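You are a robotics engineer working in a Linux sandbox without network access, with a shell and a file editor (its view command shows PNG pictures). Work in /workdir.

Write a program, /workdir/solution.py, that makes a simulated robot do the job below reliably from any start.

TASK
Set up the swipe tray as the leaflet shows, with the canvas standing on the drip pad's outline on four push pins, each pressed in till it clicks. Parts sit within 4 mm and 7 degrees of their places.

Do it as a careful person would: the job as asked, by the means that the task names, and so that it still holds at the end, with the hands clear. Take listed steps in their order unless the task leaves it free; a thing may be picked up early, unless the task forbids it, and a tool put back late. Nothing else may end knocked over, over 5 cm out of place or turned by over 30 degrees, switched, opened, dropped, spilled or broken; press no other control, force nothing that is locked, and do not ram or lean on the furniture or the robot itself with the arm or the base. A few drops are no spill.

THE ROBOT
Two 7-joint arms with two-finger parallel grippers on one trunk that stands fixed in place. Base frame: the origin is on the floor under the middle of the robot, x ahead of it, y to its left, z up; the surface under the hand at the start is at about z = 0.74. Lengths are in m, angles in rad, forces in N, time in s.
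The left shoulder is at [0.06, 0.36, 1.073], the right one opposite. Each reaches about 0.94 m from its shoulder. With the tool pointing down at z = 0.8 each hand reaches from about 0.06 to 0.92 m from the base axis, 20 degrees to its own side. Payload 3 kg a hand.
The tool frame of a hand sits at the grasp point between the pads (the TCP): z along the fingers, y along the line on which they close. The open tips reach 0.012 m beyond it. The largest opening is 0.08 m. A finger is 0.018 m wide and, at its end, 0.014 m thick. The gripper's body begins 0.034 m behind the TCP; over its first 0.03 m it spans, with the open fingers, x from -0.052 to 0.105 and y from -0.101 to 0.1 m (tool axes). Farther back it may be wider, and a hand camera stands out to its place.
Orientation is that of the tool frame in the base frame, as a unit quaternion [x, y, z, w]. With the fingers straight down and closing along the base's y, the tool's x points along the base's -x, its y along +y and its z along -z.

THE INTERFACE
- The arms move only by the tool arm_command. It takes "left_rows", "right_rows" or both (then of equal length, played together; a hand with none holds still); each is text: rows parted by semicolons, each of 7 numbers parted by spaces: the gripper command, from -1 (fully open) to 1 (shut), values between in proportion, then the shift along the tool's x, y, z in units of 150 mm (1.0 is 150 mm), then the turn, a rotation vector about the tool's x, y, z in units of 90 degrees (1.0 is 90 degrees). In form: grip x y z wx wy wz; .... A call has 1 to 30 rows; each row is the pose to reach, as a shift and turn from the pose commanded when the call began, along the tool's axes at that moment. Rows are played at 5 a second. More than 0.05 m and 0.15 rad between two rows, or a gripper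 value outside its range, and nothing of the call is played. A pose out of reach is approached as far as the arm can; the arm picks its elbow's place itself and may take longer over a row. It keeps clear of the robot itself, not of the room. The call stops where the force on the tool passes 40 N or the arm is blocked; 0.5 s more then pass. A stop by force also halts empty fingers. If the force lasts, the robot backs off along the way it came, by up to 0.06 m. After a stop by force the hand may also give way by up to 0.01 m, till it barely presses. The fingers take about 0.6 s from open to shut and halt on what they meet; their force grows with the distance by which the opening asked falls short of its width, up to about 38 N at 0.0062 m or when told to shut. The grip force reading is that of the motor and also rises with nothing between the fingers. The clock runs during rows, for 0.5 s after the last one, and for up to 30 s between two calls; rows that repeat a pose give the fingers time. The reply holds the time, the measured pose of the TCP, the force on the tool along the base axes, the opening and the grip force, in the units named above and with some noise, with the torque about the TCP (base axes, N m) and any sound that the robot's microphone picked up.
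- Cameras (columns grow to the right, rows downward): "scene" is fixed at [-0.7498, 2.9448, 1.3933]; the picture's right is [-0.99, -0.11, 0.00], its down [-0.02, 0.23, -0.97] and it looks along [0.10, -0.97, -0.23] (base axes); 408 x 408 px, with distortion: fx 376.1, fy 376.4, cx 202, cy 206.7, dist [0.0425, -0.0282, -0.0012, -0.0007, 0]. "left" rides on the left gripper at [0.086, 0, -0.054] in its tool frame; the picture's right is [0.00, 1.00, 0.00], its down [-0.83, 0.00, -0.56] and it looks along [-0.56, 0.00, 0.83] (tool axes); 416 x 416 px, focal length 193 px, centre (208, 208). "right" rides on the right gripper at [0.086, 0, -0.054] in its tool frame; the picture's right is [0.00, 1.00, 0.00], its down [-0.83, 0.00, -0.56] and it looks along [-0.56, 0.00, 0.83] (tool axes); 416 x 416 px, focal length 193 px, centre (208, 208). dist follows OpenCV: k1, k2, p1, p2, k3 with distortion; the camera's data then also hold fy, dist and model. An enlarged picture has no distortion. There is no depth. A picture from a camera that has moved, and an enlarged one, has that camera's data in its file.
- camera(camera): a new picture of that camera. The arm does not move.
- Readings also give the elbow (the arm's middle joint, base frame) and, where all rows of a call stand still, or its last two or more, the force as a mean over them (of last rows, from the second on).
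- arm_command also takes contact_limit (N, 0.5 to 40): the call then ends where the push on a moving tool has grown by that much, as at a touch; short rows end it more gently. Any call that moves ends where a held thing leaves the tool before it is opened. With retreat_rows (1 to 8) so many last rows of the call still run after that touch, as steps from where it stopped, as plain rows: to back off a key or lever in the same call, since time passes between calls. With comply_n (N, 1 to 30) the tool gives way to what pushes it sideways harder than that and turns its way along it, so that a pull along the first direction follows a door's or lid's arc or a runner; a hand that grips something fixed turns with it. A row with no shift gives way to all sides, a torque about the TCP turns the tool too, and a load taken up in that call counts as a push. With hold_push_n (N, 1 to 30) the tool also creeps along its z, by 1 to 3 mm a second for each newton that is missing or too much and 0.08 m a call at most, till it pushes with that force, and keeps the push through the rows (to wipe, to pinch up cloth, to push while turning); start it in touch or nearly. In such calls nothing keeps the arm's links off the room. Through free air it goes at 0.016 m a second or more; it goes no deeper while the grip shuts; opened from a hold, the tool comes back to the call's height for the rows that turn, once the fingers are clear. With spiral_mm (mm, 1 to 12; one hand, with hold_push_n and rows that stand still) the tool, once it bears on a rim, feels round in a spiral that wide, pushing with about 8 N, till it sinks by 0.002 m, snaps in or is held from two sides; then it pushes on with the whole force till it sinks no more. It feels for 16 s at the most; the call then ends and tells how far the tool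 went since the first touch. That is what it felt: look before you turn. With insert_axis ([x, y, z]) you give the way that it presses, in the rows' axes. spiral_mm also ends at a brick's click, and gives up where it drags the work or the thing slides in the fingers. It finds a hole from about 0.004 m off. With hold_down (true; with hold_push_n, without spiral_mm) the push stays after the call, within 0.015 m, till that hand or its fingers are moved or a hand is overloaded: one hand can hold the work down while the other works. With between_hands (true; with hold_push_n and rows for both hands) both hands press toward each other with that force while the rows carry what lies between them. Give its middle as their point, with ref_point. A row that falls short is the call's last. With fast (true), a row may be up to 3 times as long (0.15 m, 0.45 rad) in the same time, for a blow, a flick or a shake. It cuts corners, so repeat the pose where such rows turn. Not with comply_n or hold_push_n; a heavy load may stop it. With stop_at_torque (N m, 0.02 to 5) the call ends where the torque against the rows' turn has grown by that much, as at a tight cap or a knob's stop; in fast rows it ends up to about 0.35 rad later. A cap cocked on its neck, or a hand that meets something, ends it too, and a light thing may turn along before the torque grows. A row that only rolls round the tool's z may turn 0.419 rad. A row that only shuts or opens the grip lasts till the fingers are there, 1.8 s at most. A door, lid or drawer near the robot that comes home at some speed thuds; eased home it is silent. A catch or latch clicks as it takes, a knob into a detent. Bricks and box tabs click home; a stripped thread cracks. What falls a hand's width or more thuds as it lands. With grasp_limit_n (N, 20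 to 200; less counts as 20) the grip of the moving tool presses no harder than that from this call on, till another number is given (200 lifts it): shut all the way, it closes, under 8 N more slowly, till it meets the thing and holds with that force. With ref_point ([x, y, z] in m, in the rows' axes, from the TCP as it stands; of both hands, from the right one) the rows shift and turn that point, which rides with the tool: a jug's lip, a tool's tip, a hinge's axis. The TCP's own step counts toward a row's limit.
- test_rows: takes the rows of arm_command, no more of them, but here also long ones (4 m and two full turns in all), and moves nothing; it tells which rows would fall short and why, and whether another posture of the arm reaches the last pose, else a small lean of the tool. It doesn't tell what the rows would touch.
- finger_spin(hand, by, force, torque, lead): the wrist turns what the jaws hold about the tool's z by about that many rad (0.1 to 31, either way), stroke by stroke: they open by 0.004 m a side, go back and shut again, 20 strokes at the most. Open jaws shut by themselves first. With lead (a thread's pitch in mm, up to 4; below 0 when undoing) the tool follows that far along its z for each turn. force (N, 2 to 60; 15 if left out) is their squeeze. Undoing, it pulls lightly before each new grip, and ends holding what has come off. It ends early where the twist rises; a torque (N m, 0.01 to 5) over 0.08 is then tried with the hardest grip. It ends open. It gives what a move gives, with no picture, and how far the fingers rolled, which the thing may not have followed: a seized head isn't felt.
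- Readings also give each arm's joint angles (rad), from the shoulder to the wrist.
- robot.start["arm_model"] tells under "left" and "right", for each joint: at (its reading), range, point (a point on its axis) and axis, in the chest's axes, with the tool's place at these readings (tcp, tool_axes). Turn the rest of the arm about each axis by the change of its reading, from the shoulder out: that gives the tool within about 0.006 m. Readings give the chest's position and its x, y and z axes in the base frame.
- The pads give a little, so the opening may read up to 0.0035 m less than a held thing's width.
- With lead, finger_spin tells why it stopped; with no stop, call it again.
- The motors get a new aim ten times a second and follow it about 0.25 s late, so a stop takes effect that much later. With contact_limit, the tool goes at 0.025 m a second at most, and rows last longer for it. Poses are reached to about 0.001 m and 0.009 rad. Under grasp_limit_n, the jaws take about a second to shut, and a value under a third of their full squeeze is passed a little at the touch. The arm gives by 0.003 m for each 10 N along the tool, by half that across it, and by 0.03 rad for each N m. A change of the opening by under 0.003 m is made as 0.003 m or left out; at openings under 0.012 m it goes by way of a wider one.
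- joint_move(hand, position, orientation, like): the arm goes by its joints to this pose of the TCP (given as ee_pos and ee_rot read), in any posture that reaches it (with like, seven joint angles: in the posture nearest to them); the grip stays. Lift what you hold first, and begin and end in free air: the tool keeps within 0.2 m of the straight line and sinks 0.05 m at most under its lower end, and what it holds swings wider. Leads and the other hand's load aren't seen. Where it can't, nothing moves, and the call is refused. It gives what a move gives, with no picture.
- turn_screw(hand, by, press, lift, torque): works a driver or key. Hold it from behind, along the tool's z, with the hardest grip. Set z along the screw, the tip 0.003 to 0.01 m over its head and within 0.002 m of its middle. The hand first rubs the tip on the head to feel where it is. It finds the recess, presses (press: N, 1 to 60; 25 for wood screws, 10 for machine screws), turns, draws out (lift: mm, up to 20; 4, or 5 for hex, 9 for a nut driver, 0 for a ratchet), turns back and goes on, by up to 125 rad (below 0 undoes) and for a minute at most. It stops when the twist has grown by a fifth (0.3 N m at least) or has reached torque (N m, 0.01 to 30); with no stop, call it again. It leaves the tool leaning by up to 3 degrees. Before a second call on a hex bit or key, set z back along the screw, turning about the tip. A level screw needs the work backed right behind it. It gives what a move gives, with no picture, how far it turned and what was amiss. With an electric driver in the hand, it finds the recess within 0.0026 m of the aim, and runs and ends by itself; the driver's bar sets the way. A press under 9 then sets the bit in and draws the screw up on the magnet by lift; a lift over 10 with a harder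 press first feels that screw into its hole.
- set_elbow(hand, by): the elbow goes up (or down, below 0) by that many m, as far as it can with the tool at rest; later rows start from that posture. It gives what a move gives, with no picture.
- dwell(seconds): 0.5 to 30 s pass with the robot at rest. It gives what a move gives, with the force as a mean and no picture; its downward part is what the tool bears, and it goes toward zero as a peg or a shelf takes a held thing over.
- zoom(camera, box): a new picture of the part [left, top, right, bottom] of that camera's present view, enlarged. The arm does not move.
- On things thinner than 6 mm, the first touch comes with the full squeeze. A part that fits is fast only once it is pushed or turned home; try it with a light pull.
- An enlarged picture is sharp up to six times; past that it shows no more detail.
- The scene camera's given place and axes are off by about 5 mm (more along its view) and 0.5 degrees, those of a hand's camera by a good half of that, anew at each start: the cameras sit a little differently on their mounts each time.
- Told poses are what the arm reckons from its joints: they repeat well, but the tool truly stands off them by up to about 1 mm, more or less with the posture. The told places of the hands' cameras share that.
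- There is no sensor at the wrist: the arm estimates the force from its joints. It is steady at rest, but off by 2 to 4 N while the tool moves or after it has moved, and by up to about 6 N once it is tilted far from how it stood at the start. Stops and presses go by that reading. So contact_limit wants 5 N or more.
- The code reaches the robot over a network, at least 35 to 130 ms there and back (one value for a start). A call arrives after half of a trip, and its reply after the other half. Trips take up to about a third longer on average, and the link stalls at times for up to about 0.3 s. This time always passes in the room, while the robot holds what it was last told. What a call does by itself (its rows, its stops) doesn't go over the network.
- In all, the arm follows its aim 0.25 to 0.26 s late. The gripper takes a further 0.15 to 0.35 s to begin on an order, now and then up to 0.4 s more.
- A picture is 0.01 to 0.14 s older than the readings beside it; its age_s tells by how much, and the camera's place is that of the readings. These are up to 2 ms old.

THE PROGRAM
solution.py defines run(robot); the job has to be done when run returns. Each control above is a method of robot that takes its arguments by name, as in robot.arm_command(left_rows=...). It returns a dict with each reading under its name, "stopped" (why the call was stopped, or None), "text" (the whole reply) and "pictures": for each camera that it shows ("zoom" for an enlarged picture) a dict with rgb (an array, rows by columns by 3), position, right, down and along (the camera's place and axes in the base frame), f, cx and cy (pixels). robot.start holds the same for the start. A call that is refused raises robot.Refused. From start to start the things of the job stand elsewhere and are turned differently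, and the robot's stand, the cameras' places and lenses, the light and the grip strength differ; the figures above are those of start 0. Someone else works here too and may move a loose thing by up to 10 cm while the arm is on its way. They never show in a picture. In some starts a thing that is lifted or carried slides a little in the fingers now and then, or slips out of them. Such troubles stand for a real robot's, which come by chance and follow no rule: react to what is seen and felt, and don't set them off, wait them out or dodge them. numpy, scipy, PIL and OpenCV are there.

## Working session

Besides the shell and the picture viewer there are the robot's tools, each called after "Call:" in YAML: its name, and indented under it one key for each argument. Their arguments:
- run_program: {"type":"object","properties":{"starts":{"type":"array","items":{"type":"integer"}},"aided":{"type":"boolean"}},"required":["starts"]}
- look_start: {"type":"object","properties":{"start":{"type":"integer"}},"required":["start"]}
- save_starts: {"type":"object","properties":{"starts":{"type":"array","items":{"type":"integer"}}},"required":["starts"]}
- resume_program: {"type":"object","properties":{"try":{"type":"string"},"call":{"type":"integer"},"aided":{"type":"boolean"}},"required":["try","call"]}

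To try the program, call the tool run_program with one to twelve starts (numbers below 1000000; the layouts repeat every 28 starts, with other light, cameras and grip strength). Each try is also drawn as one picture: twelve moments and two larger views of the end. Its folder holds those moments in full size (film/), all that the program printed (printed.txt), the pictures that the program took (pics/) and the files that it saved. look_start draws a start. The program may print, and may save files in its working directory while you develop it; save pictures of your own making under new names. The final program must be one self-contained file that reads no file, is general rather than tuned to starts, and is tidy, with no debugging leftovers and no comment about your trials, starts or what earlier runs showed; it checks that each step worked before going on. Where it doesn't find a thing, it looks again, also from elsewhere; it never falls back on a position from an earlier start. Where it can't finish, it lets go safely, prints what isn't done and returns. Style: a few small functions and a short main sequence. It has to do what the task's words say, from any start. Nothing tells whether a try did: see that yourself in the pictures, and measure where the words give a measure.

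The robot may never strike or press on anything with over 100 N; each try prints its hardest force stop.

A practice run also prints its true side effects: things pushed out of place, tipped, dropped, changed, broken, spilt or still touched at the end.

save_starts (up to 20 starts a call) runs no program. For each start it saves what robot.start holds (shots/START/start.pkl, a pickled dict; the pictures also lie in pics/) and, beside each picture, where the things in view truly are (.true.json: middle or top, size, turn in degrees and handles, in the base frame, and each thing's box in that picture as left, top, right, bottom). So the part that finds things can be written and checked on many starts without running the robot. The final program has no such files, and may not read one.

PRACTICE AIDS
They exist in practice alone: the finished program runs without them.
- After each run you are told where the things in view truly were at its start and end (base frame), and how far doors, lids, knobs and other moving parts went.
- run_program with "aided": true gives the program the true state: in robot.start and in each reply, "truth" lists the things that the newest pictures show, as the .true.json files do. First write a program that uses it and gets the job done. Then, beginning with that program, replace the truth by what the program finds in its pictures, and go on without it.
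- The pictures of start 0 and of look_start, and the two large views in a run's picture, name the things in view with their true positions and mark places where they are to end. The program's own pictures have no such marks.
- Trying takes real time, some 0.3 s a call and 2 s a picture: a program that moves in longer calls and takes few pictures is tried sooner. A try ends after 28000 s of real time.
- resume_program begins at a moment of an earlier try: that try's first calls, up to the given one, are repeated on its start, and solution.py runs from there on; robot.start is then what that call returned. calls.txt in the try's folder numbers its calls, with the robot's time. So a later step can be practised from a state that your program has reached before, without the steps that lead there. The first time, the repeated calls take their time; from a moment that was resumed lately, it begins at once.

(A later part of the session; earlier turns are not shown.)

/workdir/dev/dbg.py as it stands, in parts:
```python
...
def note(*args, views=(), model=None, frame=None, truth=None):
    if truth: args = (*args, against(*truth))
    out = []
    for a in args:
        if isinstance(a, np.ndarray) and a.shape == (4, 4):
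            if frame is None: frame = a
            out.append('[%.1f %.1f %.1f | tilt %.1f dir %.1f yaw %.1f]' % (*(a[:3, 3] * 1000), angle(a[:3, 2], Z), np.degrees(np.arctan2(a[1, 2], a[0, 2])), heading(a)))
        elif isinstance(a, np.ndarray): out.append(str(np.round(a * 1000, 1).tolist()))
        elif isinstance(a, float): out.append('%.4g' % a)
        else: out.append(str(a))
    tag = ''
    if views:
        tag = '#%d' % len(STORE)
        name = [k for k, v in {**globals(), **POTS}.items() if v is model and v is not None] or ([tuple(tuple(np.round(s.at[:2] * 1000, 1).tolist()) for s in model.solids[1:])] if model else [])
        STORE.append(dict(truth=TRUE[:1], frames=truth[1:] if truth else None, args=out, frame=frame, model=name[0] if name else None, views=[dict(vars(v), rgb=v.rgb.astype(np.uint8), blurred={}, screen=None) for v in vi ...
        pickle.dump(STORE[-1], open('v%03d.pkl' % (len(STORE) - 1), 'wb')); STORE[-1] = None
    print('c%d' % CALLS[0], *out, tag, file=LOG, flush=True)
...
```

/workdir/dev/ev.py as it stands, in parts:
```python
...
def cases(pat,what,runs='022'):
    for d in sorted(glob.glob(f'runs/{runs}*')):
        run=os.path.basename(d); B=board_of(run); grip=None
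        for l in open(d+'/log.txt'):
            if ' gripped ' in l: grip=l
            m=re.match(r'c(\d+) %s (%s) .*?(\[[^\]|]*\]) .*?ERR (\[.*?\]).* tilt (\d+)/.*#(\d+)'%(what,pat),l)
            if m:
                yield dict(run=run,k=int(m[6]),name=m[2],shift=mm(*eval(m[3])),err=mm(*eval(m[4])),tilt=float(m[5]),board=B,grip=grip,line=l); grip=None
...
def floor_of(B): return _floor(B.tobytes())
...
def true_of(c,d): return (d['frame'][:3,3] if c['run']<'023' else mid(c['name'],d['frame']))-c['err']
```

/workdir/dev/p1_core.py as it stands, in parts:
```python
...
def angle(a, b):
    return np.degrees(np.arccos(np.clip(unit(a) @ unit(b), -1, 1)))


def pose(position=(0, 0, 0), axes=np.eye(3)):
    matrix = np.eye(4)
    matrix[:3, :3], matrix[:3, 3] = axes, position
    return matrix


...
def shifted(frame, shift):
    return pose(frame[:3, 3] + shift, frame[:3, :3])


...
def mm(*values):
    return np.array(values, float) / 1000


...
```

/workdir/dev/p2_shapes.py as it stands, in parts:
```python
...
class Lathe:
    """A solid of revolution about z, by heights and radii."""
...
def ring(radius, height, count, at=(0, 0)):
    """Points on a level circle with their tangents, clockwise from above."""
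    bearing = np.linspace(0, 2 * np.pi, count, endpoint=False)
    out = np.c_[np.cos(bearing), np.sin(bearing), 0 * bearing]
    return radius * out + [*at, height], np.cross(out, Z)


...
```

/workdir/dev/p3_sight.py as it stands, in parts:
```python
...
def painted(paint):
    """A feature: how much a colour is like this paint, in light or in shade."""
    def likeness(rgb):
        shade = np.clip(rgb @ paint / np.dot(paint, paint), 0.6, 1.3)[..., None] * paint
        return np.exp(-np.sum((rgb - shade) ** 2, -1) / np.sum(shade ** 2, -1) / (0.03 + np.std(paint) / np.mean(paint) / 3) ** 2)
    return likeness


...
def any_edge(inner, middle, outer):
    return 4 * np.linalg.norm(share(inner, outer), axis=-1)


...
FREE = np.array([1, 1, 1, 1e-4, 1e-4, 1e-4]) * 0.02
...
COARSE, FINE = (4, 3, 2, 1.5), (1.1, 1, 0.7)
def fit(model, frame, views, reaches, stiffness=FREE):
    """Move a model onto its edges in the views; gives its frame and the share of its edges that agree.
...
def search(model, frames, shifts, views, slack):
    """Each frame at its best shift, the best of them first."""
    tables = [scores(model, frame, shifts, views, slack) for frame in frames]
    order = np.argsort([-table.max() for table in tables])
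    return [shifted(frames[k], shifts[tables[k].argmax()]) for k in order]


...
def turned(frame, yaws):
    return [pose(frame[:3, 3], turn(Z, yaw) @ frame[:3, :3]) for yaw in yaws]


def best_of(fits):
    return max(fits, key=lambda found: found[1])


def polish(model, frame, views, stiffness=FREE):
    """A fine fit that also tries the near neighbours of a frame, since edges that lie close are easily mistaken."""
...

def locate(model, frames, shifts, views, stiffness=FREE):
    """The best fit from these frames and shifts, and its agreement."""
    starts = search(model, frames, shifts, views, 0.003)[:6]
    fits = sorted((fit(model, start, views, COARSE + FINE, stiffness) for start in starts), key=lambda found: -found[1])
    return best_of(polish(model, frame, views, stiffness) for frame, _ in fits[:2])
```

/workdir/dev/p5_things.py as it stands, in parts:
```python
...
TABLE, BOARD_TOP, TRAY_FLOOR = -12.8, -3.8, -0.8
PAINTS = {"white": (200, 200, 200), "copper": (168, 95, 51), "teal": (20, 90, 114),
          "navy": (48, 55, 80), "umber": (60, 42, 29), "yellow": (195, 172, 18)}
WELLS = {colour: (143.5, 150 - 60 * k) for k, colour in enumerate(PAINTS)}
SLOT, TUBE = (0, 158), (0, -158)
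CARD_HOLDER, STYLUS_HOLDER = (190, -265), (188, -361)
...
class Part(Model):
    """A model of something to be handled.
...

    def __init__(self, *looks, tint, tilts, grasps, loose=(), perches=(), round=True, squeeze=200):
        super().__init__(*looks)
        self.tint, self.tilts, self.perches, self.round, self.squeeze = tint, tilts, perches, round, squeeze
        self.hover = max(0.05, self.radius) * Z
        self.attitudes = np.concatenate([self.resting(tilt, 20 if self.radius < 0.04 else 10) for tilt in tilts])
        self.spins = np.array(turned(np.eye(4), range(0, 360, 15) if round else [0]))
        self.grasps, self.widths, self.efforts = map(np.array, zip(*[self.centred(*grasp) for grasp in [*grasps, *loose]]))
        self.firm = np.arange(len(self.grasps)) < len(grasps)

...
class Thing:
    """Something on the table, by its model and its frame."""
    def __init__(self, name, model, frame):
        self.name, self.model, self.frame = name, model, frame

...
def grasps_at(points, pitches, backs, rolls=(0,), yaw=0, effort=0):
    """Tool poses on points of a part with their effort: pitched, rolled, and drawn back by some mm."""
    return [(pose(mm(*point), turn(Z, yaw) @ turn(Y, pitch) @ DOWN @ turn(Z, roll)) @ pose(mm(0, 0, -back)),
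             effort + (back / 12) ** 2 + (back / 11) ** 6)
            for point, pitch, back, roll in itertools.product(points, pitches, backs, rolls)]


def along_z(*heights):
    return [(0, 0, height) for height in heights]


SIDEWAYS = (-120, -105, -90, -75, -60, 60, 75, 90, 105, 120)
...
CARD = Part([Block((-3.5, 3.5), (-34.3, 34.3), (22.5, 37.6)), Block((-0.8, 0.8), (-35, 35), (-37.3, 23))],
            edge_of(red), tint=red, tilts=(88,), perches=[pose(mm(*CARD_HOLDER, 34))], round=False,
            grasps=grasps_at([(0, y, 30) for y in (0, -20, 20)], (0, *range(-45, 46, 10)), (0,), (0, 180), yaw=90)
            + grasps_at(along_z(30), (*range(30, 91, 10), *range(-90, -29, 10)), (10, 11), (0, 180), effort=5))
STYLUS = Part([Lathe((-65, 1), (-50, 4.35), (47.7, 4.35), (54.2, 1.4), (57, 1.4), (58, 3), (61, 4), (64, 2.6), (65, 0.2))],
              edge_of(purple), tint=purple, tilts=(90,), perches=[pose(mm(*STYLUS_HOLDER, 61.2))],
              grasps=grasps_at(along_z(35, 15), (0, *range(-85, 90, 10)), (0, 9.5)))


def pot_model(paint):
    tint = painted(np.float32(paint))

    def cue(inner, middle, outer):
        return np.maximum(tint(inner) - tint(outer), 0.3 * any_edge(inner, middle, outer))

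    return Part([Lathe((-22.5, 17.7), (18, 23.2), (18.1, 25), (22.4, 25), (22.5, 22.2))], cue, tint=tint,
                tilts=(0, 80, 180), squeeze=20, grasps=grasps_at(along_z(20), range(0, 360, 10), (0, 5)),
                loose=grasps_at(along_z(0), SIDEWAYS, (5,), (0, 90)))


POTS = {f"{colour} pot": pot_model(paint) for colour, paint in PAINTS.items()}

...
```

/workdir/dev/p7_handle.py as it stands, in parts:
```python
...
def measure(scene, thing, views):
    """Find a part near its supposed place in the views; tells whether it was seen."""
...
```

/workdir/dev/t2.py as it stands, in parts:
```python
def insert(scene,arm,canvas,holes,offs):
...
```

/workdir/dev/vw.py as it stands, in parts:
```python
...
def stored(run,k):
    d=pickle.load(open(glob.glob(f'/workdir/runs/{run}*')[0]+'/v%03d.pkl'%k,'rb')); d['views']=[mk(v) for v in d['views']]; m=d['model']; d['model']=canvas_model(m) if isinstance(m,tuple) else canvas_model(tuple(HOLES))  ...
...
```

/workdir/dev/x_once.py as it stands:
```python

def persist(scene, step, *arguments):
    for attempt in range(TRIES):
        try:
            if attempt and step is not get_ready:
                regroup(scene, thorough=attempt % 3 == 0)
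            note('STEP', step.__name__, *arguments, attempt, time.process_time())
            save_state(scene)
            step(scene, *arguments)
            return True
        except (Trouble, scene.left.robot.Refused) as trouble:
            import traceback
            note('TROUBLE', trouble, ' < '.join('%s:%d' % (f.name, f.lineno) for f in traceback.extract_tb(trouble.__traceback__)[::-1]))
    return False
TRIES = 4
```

View /tmp/a.png

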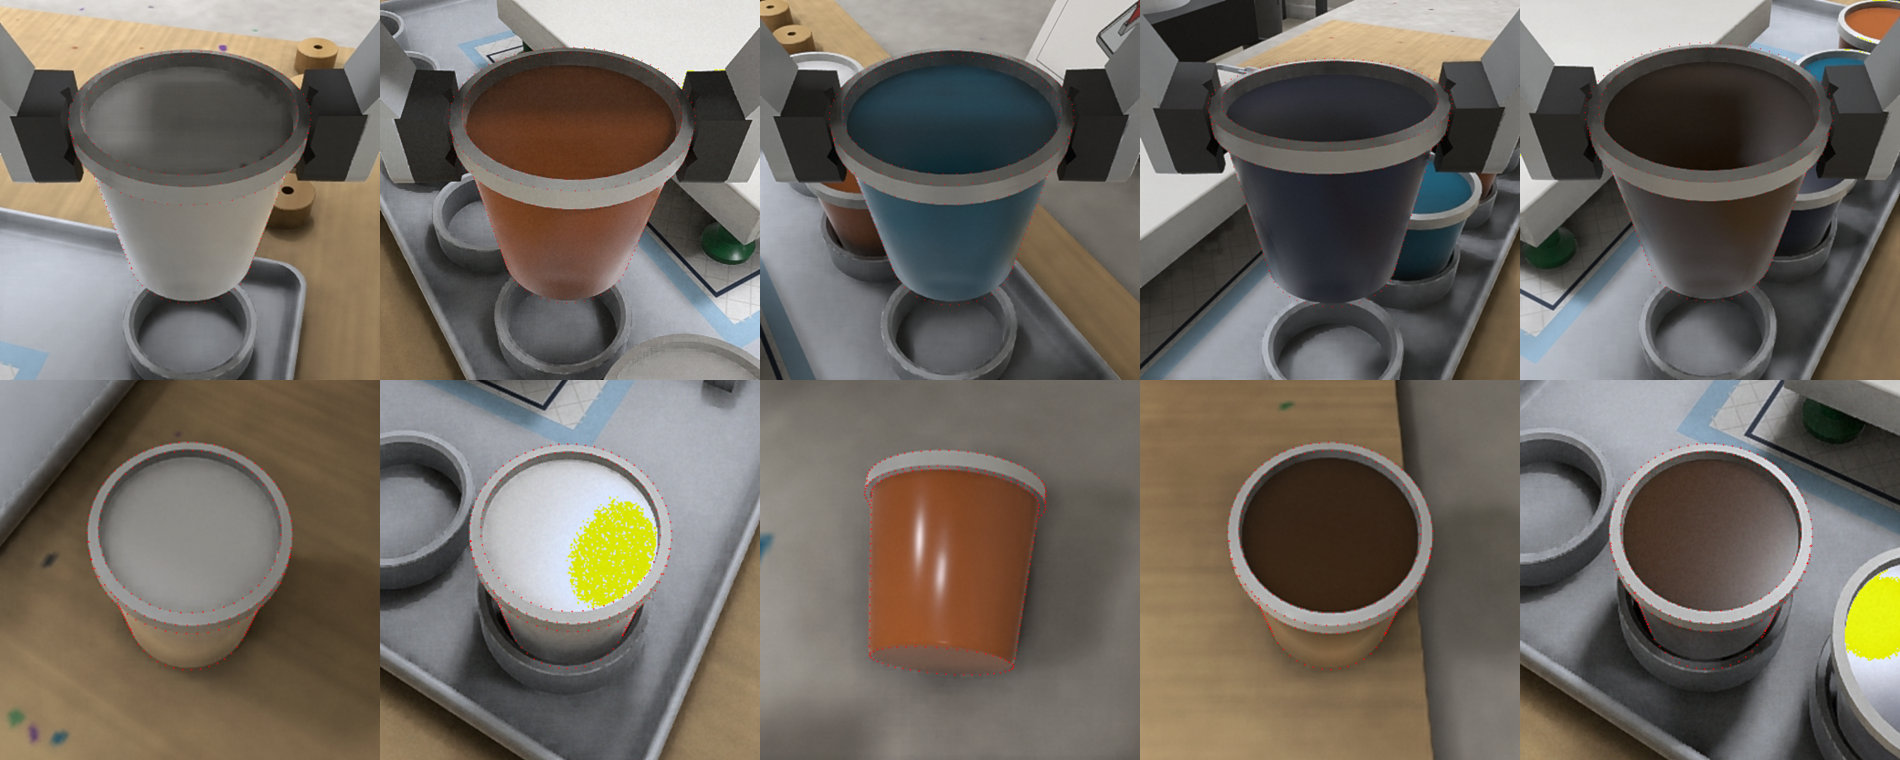

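```bash
cd /workdir; python3 - <<'E'
from dev.ed import *
rep('dbg.py','v.rgb.astype(np.uint8)','np.clip(v.rgb, 0, 255).astype(np.uint8)')
sub('p3_sight.py','def locate(',None,'''def locate(model, frames, shifts, views, stiffness=FREE):
    """The best fit from these frames and shifts, and its agreement. The first frame and level shifts get their chance."""
    starts = [frames[0], *search(model, frames, shifts[shifts[:, 2] == 0], views, 0.003)[:4],
              *search(model, frames, shifts, views, 0.003)[:5]]
    fits = sorted((fit(model, start, views, COARSE + FINE, stiffness) for start in starts), key=lambda found: -found[1])
    return best_of(polish(model, frame, views, stiffness) for frame, _ in fits[:2])
''')
sub('p5_things.py','def pot_model(','POTS = ','''def pot_model(paint, well):
    tint = painted(np.float32(paint))

    def cue(inner, middle, outer):
        return np.maximum(0.6 * (tint(inner) - tint(outer)), any_edge(inner, middle, outer))

    return Part([Lathe((-22.5, 17.7), (18, 23.2), (18.1, 25), (22.4, 25), (22.5, 22.2))], cue,
                [(ring(0.022, 0.0215, 48), cue, 0)], tint=tint, tilts=(0, 80, 180), squeeze=20,
                seats=[pose(mm(*well, TRAY_FLOOR + 22.5))], grasps=grasps_at(along_z(20), range(0, 360, 10), (0, 5)),
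                loose=grasps_at(along_z(0), SIDEWAYS, (5,), (0, 90)))


''')
rep('p5_things.py','pot_model(paint) for colour, paint in PAINTS.items()}','pot_model(paint, WELLS[colour]) for colour, paint in PAINTS.items()}')
rep('p5_things.py','''perches=(), round=True, squeeze=200):
        super().__init__(*looks)
        self.tint, self.tilts, self.perches, self.round, self.squeeze = tint, tilts, perches, round, squeeze''','''perches=(), seats=(), round=True, squeeze=200):
        super().__init__(*looks)
        self.tint, self.tilts, self.round, self.squeeze = tint, tilts, round, squeeze
        self.perches, self.seats = perches, seats''')
rep('p5_things.py','''perches=[pose(mm(*CARD_HOLDER, 34))], round=False,
''','''perches=[pose(mm(*CARD_HOLDER, 34))], round=False,
            seats=turned(pose(mm(*SLOT, TRAY_FLOOR + 37.6)), (-90, 90)),
''')
rep('p5_things.py','''perches=[pose(mm(*STYLUS_HOLDER, 61.2))],
''','''perches=[pose(mm(*STYLUS_HOLDER, 61.2))],
              seats=[pose(mm(*TUBE, TRAY_FLOOR + 65))],
''')
E
cat > /tmp/ei.py <<'E'
import sys; sys.path.insert(0,'/workdir')
from dev.ev import *
import dev.vw as W, multiprocessing as mp
pat=sys.argv[1]; runs=sys.argv[2] if len(sys.argv)>2 else '022'
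if len(sys.argv)>3: exec(sys.argv[3],vars(W))
def one(c):
    d=stored(c['run'],c['k']); T=true_of(c,d); model=d['model']; f=d['frame']
    prior=d['frames'][1] if d.get('frames') else shifted(f,-c['shift'])
    if np.linalg.norm(mid(c['name'],prior)-T)>0.03: return None
    for v in d['views']: v.screen=floor_of(c['board'])
    th=W.Thing(c['name'],model,prior); out=[]; W.note=lambda *a,**k: out.append(a)
    class S:
        def floor(s,*a): return floor_of(c['board'])
        standing=lambda s:[]
    t0=time.process_time(); W.measure(S(),th,d['views']); g,a=out[0][2:4]
    ang=lambda f: angle(f[:3,2],Z)-c['tilt']
    e=lambda f: np.linalg.norm(mid(c['name'],f)-T)*1000
    return c['run'][4:],c['k'],c['name'],c['tilt'],float(d['args'][3]),e(f),ang(f),a,e(g),ang(g),time.process_time()-t0
if __name__=='__main__':
    R=[r for r in mp.Pool(2).map(one,list(cases(pat,'inspect',runs)),1) if r]
    for r in R:
        if max(r[5],r[8])>2.2 or max(abs(r[6]),abs(r[9]))>3.5 or min(r[4],r[7])<0.52: print('%s #%d %s t%d | old %.2f %.1f %+.1f | new %.2f %.1f %+.1f  %.1fs'%r)
    A=np.array([r[4:] for r in R]); print(len(R),'median',np.round(np.median(np.abs(A),0),2))
E
time python3 /tmp/ei.py '\w+ pot|card|stylus'
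```

```text
start0 #105 yellow pot t80 | old 0.48 1.9 -1.4 | new 0.48 0.6 +0.7  1.9s
start0 #114 card t4 | old 0.51 2.3 +2.8 | new 0.58 13.1 +20.3  1.1s
start1 #103 white pot t0 | old 0.67 1.0 +0.3 | new 0.38 3.2 +3.3  1.5s
start1 #114 navy pot t0 | old 0.31 8.7 +84.8 | new 0.58 1.1 +0.1  1.8s
start1 #117 navy pot t0 | old 0.41 3.0 +4.0 | new 0.59 1.6 +0.4  1.5s
start1 #123 navy pot t0 | old 0.29 29.8 +78.2 | new 0.34 37.1 +72.8  1.4s
start1 #131 navy pot t0 | old 0.33 8.9 +171.8 | new 0.62 1.5 +0.4  1.3s
start4 #112 card t1 | old 0.51 2.1 +1.0 | new 0.50 2.0 +0.2  1.0s
start4 #116 card t1 | old 0.55 1.9 +0.2 | new 0.53 2.2 +0.4  1.1s
43 median [0.71 1.22 0.3  0.63 1.19 0.28 1.52]
real	0m34.051s
user	1m6.025s
sys	0m0.347s
```

```bash
cd /workdir && ls && wc -l dev/p*.py dev/dbg.py dev/x_once.py && cat dev/p1_core.py dev/p2_shapes.py
```

```text
__pycache__
dev
dev_bak_021
pics
runs
shots
solution.py
start0
   95 dev/p1_core.py
  102 dev/p2_shapes.py
  292 dev/p3_sight.py
  204 dev/p4_arm.py
   56 dev/p4b_ground.py
  170 dev/p5_things.py
  242 dev/p6_scene.py
  297 dev/p7_handle.py
  240 dev/p8_steps.py
   29 dev/p9_main.py
   65 dev/dbg.py
   15 dev/x_once.py
 1807 total
"""Set up the swipe tray: pins into the canvas, canvas onto the pad, pots, card and stylus."""
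import functools
import itertools

import cv2
import numpy as np
from scipy import ndimage, optimize, spatial
from scipy.spatial.transform import Rotation

X, Y, Z = np.eye(3)
DOWN = np.diag([-1.0, 1.0, -1.0])


# ---------------------------------------------------------------- geometry

class Trouble(Exception):
    """A step went otherwise than planned."""


def unit(v):
    v = np.asarray(v, float)
    return v / np.maximum(np.linalg.norm(v, axis=-1, keepdims=True), 1e-12)


def turn(axis, degrees):
    return Rotation.from_rotvec(unit(axis) * np.radians(degrees)).as_matrix()


def angle(a, b):
    return np.degrees(np.arccos(np.clip(unit(a) @ unit(b), -1, 1)))


def pose(position=(0, 0, 0), axes=np.eye(3)):
    matrix = np.eye(4)
    matrix[:3, :3], matrix[:3, 3] = axes, position
    return matrix


def twist(values):
    """The pose given by a shift and a rotation vector."""
    return pose(values[:3], Rotation.from_rotvec(values[3:6]).as_matrix())


def untwist(frame):
    return np.r_[frame[:3, 3], Rotation.from_matrix(frame[:3, :3]).as_rotvec()]


def inverse(frame):
    return pose(-frame[:3, :3].T @ frame[:3, 3], frame[:3, :3].T)


def apply(frame, points):
    return np.asarray(points, float) @ frame[:3, :3].T + frame[:3, 3]


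def shifted(frame, shift):
    return pose(frame[:3, 3] + shift, frame[:3, :3])


def heading(frame):
    return np.degrees(np.arctan2(frame[1, 0], frame[0, 0]))


def apart(first, second, metres, degrees):
    """Whether two frames differ by more than that."""
    off = untwist(inverse(first) @ second)
    return np.linalg.norm(off[:3]) > metres or np.degrees(np.linalg.norm(off[3:])) > degrees


def midway(first, second):
    return first @ twist(untwist(inverse(first) @ second) / 2)


def between(start, end, step=0.04, degrees=7.5):
    """Poses along the straight way from start (left out) to end."""
    way = untwist(inverse(start) @ end)
    count = max(np.linalg.norm(way[:3]) / step, np.degrees(np.linalg.norm(way[3:])) / degrees, 1)
    return [start @ twist(way * part) for part in np.linspace(0, 1, int(np.ceil(count)) + 1)[1:]]


def mm(*values):
    return np.array(values, float) / 1000


def aligning(source, target):
    """The least rotation that takes one direction to another."""
    return Rotation.align_vectors([target], [source])[0].as_matrix()


def grid(*ranges):
    return np.stack(np.meshgrid(*ranges, indexing="ij"), -1).reshape(-1, len(ranges))


def spaced(low, high, step):
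    return np.linspace(low, high, int(np.ceil((high - low) / step - 1e-6)) + 1)


# ---------------------------------------------------------------- shapes (given in mm)

class Block:
    """A box, by its extent along x, y and z."""

    def __init__(self, *spans):
        self.low, self.high = mm(*spans).T

    def holds(self, points):
        return np.all((points > self.low) & (points < self.high), -1)

    def surface(self, step):
        sides = [spaced(low, high, step) for low, high in zip(self.low, self.high)]
        return np.concatenate([grid(*sides[:k], sides[k][[0, -1]], *sides[k + 1:]) for k in range(3)])

    def curves(self, eye):
        ends = list(zip(self.low, self.high))
        lines = [grid(*ends[:k], spaced(*ends[k], 0.004)[1:-1], *ends[k + 1:]) for k in range(3)]
        return np.concatenate(lines), np.repeat(np.eye(3), [len(line) for line in lines], 0)


class Ridge(Block):
    """A box that narrows along x to a ridge at x = 0."""

    def surface(self, step):
        points = super().surface(step)
        points[:, 0] *= 1 - points[:, 2] / self.high[2]
        return points


class Lathe:
    """A solid of revolution about z, by heights and radii."""

    def __init__(self, *profile, at=(0, 0)):
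        self.heights, self.radii = mm(*profile).T
        self.at = mm(*at, 0)

    def holds(self, points):
        points = points - self.at
        return np.hypot(points[..., 0], points[..., 1]) < np.interp(points[..., 2], self.heights, self.radii, -1, -1)

    def surface(self, step):
        corners = np.c_[np.r_[0, self.radii, 0], np.r_[self.heights[0], self.heights, self.heights[-1]]]
        profile = np.concatenate([a + np.outer(spaced(0, 1, step / (np.linalg.norm(b - a) + 1e-9)), b - a)
                                  for a, b in zip(corners, corners[1:])])
        return self.at + np.concatenate([ring(r, h, int(6.3 * r / step) + 3)[0] for r, h in profile])

    def curves(self, eye):
        """The rims, and the lines along which the flanks turn away from the eye."""
        eye = eye - self.at
        found = [ring(r, h, int(2600 * r)) for r, h in zip(self.radii, self.heights)]
        for h, rise, r, flare in zip(self.heights, np.diff(self.heights), self.radii, np.diff(self.radii)):
            cosine = (r + flare / rise * (eye[2] - h)) / np.hypot(eye[0], eye[1])
            parts = spaced(0, 1, 0.002 / np.hypot(rise, flare))[1:-1, None]
            for sign in (-1, 1) if abs(cosine) < 1 else ():
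                bearing = np.arctan2(eye[1], eye[0]) + sign * np.arccos(cosine)
                out = np.array([np.cos(bearing), np.sin(bearing), 0])
                line = flare * out + rise * Z
                found.append((r * out + h * Z + parts * line, unit(line) + 0 * parts))
        points, tangents = map(np.concatenate, zip(*found))
        return points + self.at, tangents


def ring(radius, height, count, at=(0, 0)):
    """Points on a level circle with their tangents, clockwise from above."""
    bearing = np.linspace(0, 2 * np.pi, count, endpoint=False)
    out = np.c_[np.cos(bearing), np.sin(bearing), 0 * bearing]
    return radius * out + [*at, height], np.cross(out, Z)


def polygon(corners, step=0.008):
    """Points along a closed line with their tangents."""
    corners = np.asarray(corners, float)
    sides = [(a + np.outer(spaced(0, 1, step / np.linalg.norm(b - a))[1:-1], b - a), unit(b - a))
             for a, b in zip(corners, np.roll(corners, -1, 0))]
    return np.concatenate([p for p, _ in sides]), np.concatenate([t + 0 * p for p, t in sides])


def rectangle(xs, ys, height, step=0.008):
    return polygon(mm(*[(xs[i], ys[j], height) for i, j in ((0, 0), (0, 1), (1, 1), (1, 0))]), step)


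def joined(*curves):
    return tuple(map(np.concatenate, zip(*curves)))


def skin_of(solids, step):
    return np.concatenate([solid.surface(step) for solid in solids])


def hand_blocks(opening):
    """The gripper in its tool frame: the fingers first, then the body with its cameras."""
    fingers = []
    for inner, outer, wide, zs in ((0, 15, 9, (-8, 11.3)), (5, 21, 10, (-17, -8)), (10, 26.5, 11, (-37, -17))):
        inner, outer = inner + 500 * opening + 0.01, outer + 500 * opening
        fingers += [Block((-wide, wide), ys, zs) for ys in ((inner, outer), (-outer, -inner))]
    body = [Block((-21, 21), (-104, 104), (-115, -36)), Block((-52, -28), (-17, 17), (-86, -48)),
            Block((20, 80), (-6, 6), (-102, -70)), Block((76, 99), (-14, 14), (-86, -52)),
            Block((99, 111), (-14, 14), (-82, -63)), Lathe((-265, 50), (-110, 46))]
    return fingers, body
```

```bash
cd /workdir && cat dev/p3_sight.py
```

```text
# ---------------------------------------------------------------- pictures

class View:
    """A picture with its camera, and a mask of what the hand leaves free."""

    def __init__(self, picture, mount, balance=1):
        self.rgb = np.asarray(picture["rgb"] * balance, np.float32)
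        axes = np.column_stack([picture[name] for name in ("right", "down", "along")])
        self.told = pose(picture["position"], Rotation.from_matrix(axes).as_matrix())
        self.frame = self.told @ mount
        self.focal = picture["f"]
        self.centre = np.array([picture["cx"], picture["cy"]]) - 0.5
        self.free = np.ones(self.rgb.shape[:2], np.uint8)
        self.blurred, self.trust, self.screen = {}, 10, None

    @property
    def eye(self):
        return self.frame[:3, 3]

    def pixels(self, points):
        local = (np.asarray(points) - self.eye) @ self.frame[:3, :3]
        return self.centre + self.focal * local[..., :2] / np.maximum(local[..., 2:], 0.002)

    def screened(self, points):
        """Which points lie behind the things on the view's map, if it has one."""
        if not self.screen:
            return np.zeros(len(points), bool)
        rays = points[:, None] + mm(*range(0, 60, 3))[:, None] * unit(self.eye - points)[:, None]
        return np.any(self.screen.height(rays) > np.maximum(rays[..., 2], self.screen.table + 0.014) + 0.002, 1)

    def hide(self, points):
        """Mask the convex outline of these points."""
        cv2.fillConvexPoly(self.free, cv2.convexHull(np.round(self.pixels(points)).astype(np.int32)), 0)
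        self.blurred = {}

    def hide_hand(self, tool, opening):
        fingers, body = hand_blocks(opening)
        for block in fingers + body[:1]:
            self.hide(apply(tool, block.surface(1)))

    def colours(self, points, blur=0):
        """The colours seen at points in the room; NaN where they are hidden or outside."""
        blur = round(2 * blur) / 2
        if blur not in self.blurred:
            image = cv2.GaussianBlur(self.rgb, (0, 0), blur) if blur else self.rgb
            self.blurred[blur] = np.where(self.free[..., None], image, np.float32(np.nan))
        flat = self.pixels(points).reshape(-1, 2).astype(np.float32)
        padded = np.resize(flat, (len(flat) // 2048 + 1, 2048, 2))
        found = cv2.remap(self.blurred[blur], padded, None, cv2.INTER_LINEAR, borderValue=(np.nan,) * 4)
        return found.reshape(-1, 3)[:len(flat)].reshape(np.shape(points))


def share(first, second, floor=25):
    return (first - second) / (first + second + floor)


def green(rgb):
    r, g, b = np.moveaxis(rgb, -1, 0)
    return np.clip(5 * np.minimum(share(g, r) - 0.03, 1.5 * share(g, b)), 0, 1)


def red(rgb):
    r, g, b = np.moveaxis(rgb, -1, 0)
    return np.clip(6 * (share(r, g) - 0.2), 0, 1) * np.clip(3 - 8 * share(g, b), 0, 1)


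def purple(rgb):
    r, g, b = np.moveaxis(rgb, -1, 0)
    return np.clip(10 * np.minimum(share(b, g), 2 * share(r, g)), 0, 1)


def painted(paint):
    """A feature: how much a colour is like this paint, in light or in shade."""
    def likeness(rgb):
        shade = np.clip(rgb @ paint / np.dot(paint, paint), 0.6, 1.3)[..., None] * paint
        return np.exp(-np.sum((rgb - shade) ** 2, -1) / np.sum(shade ** 2, -1) / (0.03 + np.std(paint) / np.mean(paint) / 3) ** 2)
    return likeness


def wooden(rgb):
    return 6 * share(rgb[..., 0], rgb[..., 2])


def bluish(rgb):
    return -wooden(rgb)


def bright(rgb):
    return np.log(rgb.mean(-1) + 10)


def dark(rgb):
    return -bright(rgb)


def edge_of(feature):
    """A cue: the feature is stronger inside an edge than outside."""
    return lambda inner, middle, outer: feature(inner) - feature(outer)


def line_of(feature):
    """A cue: the feature is stronger on a line than on both its sides."""
    return lambda inner, middle, outer: feature(middle) - np.maximum(feature(inner), feature(outer))


def any_edge(inner, middle, outer):
    return 4 * np.linalg.norm(share(inner, outer), axis=-1)


class Model:
    """What a thing looks like: solids whose outline shows by a cue, and marks that show by their own.

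    A hollow thing gives the solids that it truly consists of as its walls."""

    def __init__(self, solids, cue=None, marks=(), walls=None):
        self.solids, self.cue, self.marks = solids, cue, marks
        self.skin, coarse = skin_of(walls or solids, 0.002), skin_of(solids, 0.005)
        self.hull = coarse[spatial.ConvexHull(coarse).vertices]
        self.radius = np.linalg.norm(self.hull, axis=1).max()

    def outline(self, eye):
        """The points of the silhouette with their outward normals, and those of the creases within it."""
        points, tangents = joined(*[solid.curves(eye) for solid in self.solids])
        rays = unit(points - eye)
        normals = unit(np.cross(tangents, rays))
        depths = 2 * self.radius * np.linspace(-1, 1, 41) ** 3
        along = points[:, None] + depths[:, None] * rays[:, None]
        outer, inner = (np.any([solid.holds(along + side * normals[:, None]) for solid in self.solids], 0)
                        for side in (0.0003, -0.0003))
        border = outer.any(1) != inner.any(1)
        crease = ~border & ~(outer & inner)[:, depths < -0.0005].any(1)
        normals = np.where(inner.any(1)[:, None], normals, -normals)
        return (points[border], normals[border]), (points[crease], normals[crease])

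    def edges(self, frame, view, fine=False):
        """For each cue the points to look at, their normals across the line of sight, and its width."""
        eye = apply(inverse(frame), view.eye)
        found = []
        if self.cue:
            border, creases = self.outline(eye)
            found = [(*joined(border, creases), any_edge, 0) if fine else (*border, self.cue, 0)]
        for (points, tangents), cue, width in self.marks if eye[2] > 0 or not self.cue else ():
            found.append((points, unit(np.cross(tangents, points - eye)), cue, width))
        return [(apply(frame, points), normals @ frame[:3, :3].T, cue, width)
                for points, normals, cue, width in found if len(points)]


def trace(view, points, normals, cue, width, reach):
    """How far along each normal the cue is strongest, and how strong it is there (NaN where hidden)."""
    pixel = np.linalg.norm(points.mean(0) - view.eye) / view.focal
    step = max(reach / 16, pixel / 4)
    gap = int(np.ceil(max(width, 1.3 * pixel, reach / 8) / step))
    count = max(int(reach / step), 3)
    offsets = step * np.arange(-count - gap, count + gap + 1)
    colours = view.colours(points[:, None] + offsets[:, None] * normals[:, None])
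    colours = ndimage.convolve1d(colours, np.ones(gap | 1) / (gap | 1), axis=1, mode="nearest")
    response = cue(colours[:, :-2 * gap], colours[:, gap:-gap], colours[:, 2 * gap:])
    hidden = np.isnan(response[:, count - 1:count + 2]).any(1)
    response, offsets = np.nan_to_num(response), offsets[gap:-gap]
    best = (response / (response.max(1, keepdims=True) + 0.3) * (1 - 0.4 * (offsets / reach) ** 2)).argmax(1)
    strength = response[np.arange(len(best)), best]
    near = np.abs(np.arange(len(offsets)) - best[:, None]) <= gap
    weights = near * np.maximum(response - 0.6 * strength[:, None], 0) + 1e-9
    return weights @ offsets / weights.sum(1), np.where(hidden, np.nan, strength)


def observe(model, frame, view, reach):
    """The model's edges in a view: points, normals, how far off they show and how clearly.

    Every fourth point behind a known thing stays in as unseen, or a model would gain by hiding."""
    found = []
    for points, normals, cue, width in model.edges(frame, view, fine=reach < 0.0012):
        offsets, strength = trace(view, points, normals, cue, width, reach)
        screened = view.screened(points)
        seen = ~np.isnan(strength) & (~screened | (np.arange(len(points)) % 4 == 0))
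        weights = np.clip(5 * strength - 0.25, 0, 1) * ~screened
        found.append((points[seen], normals[seen], offsets[seen], weights[seen]))
    return joined(*found)


def levers(points, normals, frame):
    """How far points move along their normals for a small shift and turn of a frame that carries them."""
    return np.c_[normals, np.cross(points - frame[:3, 3], normals)]


def nudged(frame, change):
    return pose(frame[:3, 3] + change[:3], twist(change)[:3, :3] @ frame[:3, :3])


def robust_solve(rows, offsets, weights, scale, stiffness):
    change = np.zeros(rows.shape[1])
    for spread in scale * np.array([2, 1, 0.7, 0.5, 0.4]):
        trust = weights / (1 + ((offsets - rows @ change) / spread) ** 2) ** 2
        change = np.linalg.solve(rows.T @ (rows * trust[:, None]) + np.diag(stiffness), rows.T @ (trust * offsets))
    return change


FREE = np.array([1, 1, 1, 1e-4, 1e-4, 1e-4]) * 0.02
LEVEL = FREE + [0, 0, 0, 1e6, 1e6, 0]
FLAT = LEVEL + [0, 0, 1e6, 0, 0, 0]
COARSE, FINE = (4, 3, 2, 1.5), (1.1, 1, 0.7)


def fit(model, frame, views, reaches, stiffness=FREE):
    """Move a model onto its edges in the views; gives its frame and the share of its edges that agree.

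    Each view may slip a little against the others, as the arm's told poses do."""
    slips, trusts = np.zeros((len(views), 3)), np.repeat([view.trust for view in views], 3)
    for reach in mm(*reaches):
        found = []
        for own, slip, view in zip(np.eye(len(views)), slips, views):
            points, normals, offsets, weights = observe(model, shifted(frame, slip), view, reach)
            found.append((np.c_[levers(points, normals, frame), np.kron(own, normals)], offsets, weights))
        rows, offsets, weights = joined(*found)
        change = robust_solve(rows, offsets, weights, reach / 2, np.r_[stiffness, trusts])
        frame, slips = nudged(frame, change), slips + change[6:].reshape(-1, 3)
    agree = weights * np.exp(-((offsets - rows @ change) / (0.4 * reach)) ** 2)
    return frame, agree.sum() / max(len(agree), 30)


def slide(model, frame, view, reaches):
    """A flat fit in one far view, rated by a free one, which allows for the camera's own error."""
    frame = fit(model, frame, [view], reaches, FLAT)[0]
    return frame, fit(model, frame, [view], (reaches[-1], 0.85 * reaches[-1]))[1]


def refit(model, frame, view, reaches):
    """A flat fit in one view, with the agreement in the direction where the edges agree least."""
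    frame, agreement = fit(model, frame, [view], reaches, FLAT)
    _, normals, offsets, weights = observe(model, frame, view, 0.002)
    facing = (normals @ ring(1, 0, 24)[0].T) ** 2
    return frame, min(agreement, *((weights * (np.abs(offsets) < 0.001)) @ facing + 4) / (facing.sum(0) + 4))


def scores(model, frame, shifts, views, slack):
    """How well the model's edges show within slack of their places, for each shift of its frame."""
    total, count = 0, 1e-9
    for view in views:
        pixel = np.linalg.norm(frame[:3, 3] - view.eye) / view.focal
        for points, normals, cue, width in model.edges(frame, view, fine=slack < 0.0012):
            pick = slice(None, None, int(len(points) * slack / 0.12) + 1)
            spots, across = points[pick] + shifts[:, None], max(width, slack, pixel) * normals[pick]
            response = cue(*view.colours(np.array([spots - across, spots, spots + across]), 0.4 * slack / pixel))
            total = total + np.nansum(np.sqrt(np.clip(response, 0, 1)), 1)
            count = count + np.sum(np.where(np.isnan(response), 0.3, 1), 1)
    return total / count + np.zeros(len(shifts))


def search(model, frames, shifts, views, slack):
    """Each frame at its best shift, the best of them first."""
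    tables = [scores(model, frame, shifts, views, slack) for frame in frames]
    order = np.argsort([-table.max() for table in tables])
    return [shifted(frames[k], shifts[tables[k].argmax()]) for k in order]


def cube(step, count, depth=None):
    """Shifts on a lattice of step mm, count steps to each side."""
    depth = count if depth is None else depth
    return grid(*[np.arange(-n, n + 1) * step / 1000 for n in (count, count, depth)])


def turned(frame, yaws):
    return [pose(frame[:3, 3], turn(Z, yaw) @ frame[:3, :3]) for yaw in yaws]


def best_of(fits):
    return max(fits, key=lambda found: found[1])


def polish(model, frame, views, stiffness=FREE):
    """A fine fit that also tries the near neighbours of a frame, since edges that lie close are easily mistaken."""
    best = fit(model, frame, views, FINE, stiffness)
    loose = np.diag(stiffness < 1)[3:][stiffness[3:] < 1] * 0.002 / model.radius
    shifts = cube(1.2, 3, 3 * (stiffness[2] < 1))
    for _ in range(3):
        frames = [nudged(best[0], change) for change in (np.zeros(6), *loose, *-loose)]
        starts = search(model, frames, shifts, views, 0.001)[:3]
        rival = best_of(fit(model, start, views, FINE, stiffness) for start in starts)
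        if rival[1] < best[1] + 0.01:
            break
        best = rival
    return best


def locate(model, frames, shifts, views, stiffness=FREE):
    """The best fit from these frames and shifts, and its agreement. The first frame and level shifts get their chance."""
    starts = [frames[0], *search(model, frames, shifts[shifts[:, 2] == 0], views, 0.003)[:4],
              *search(model, frames, shifts, views, 0.003)[:5]]
    fits = sorted((fit(model, start, views, COARSE + FINE, stiffness) for start in starts), key=lambda found: -found[1])
    return best_of(polish(model, frame, views, stiffness) for frame, _ in fits[:2])
```

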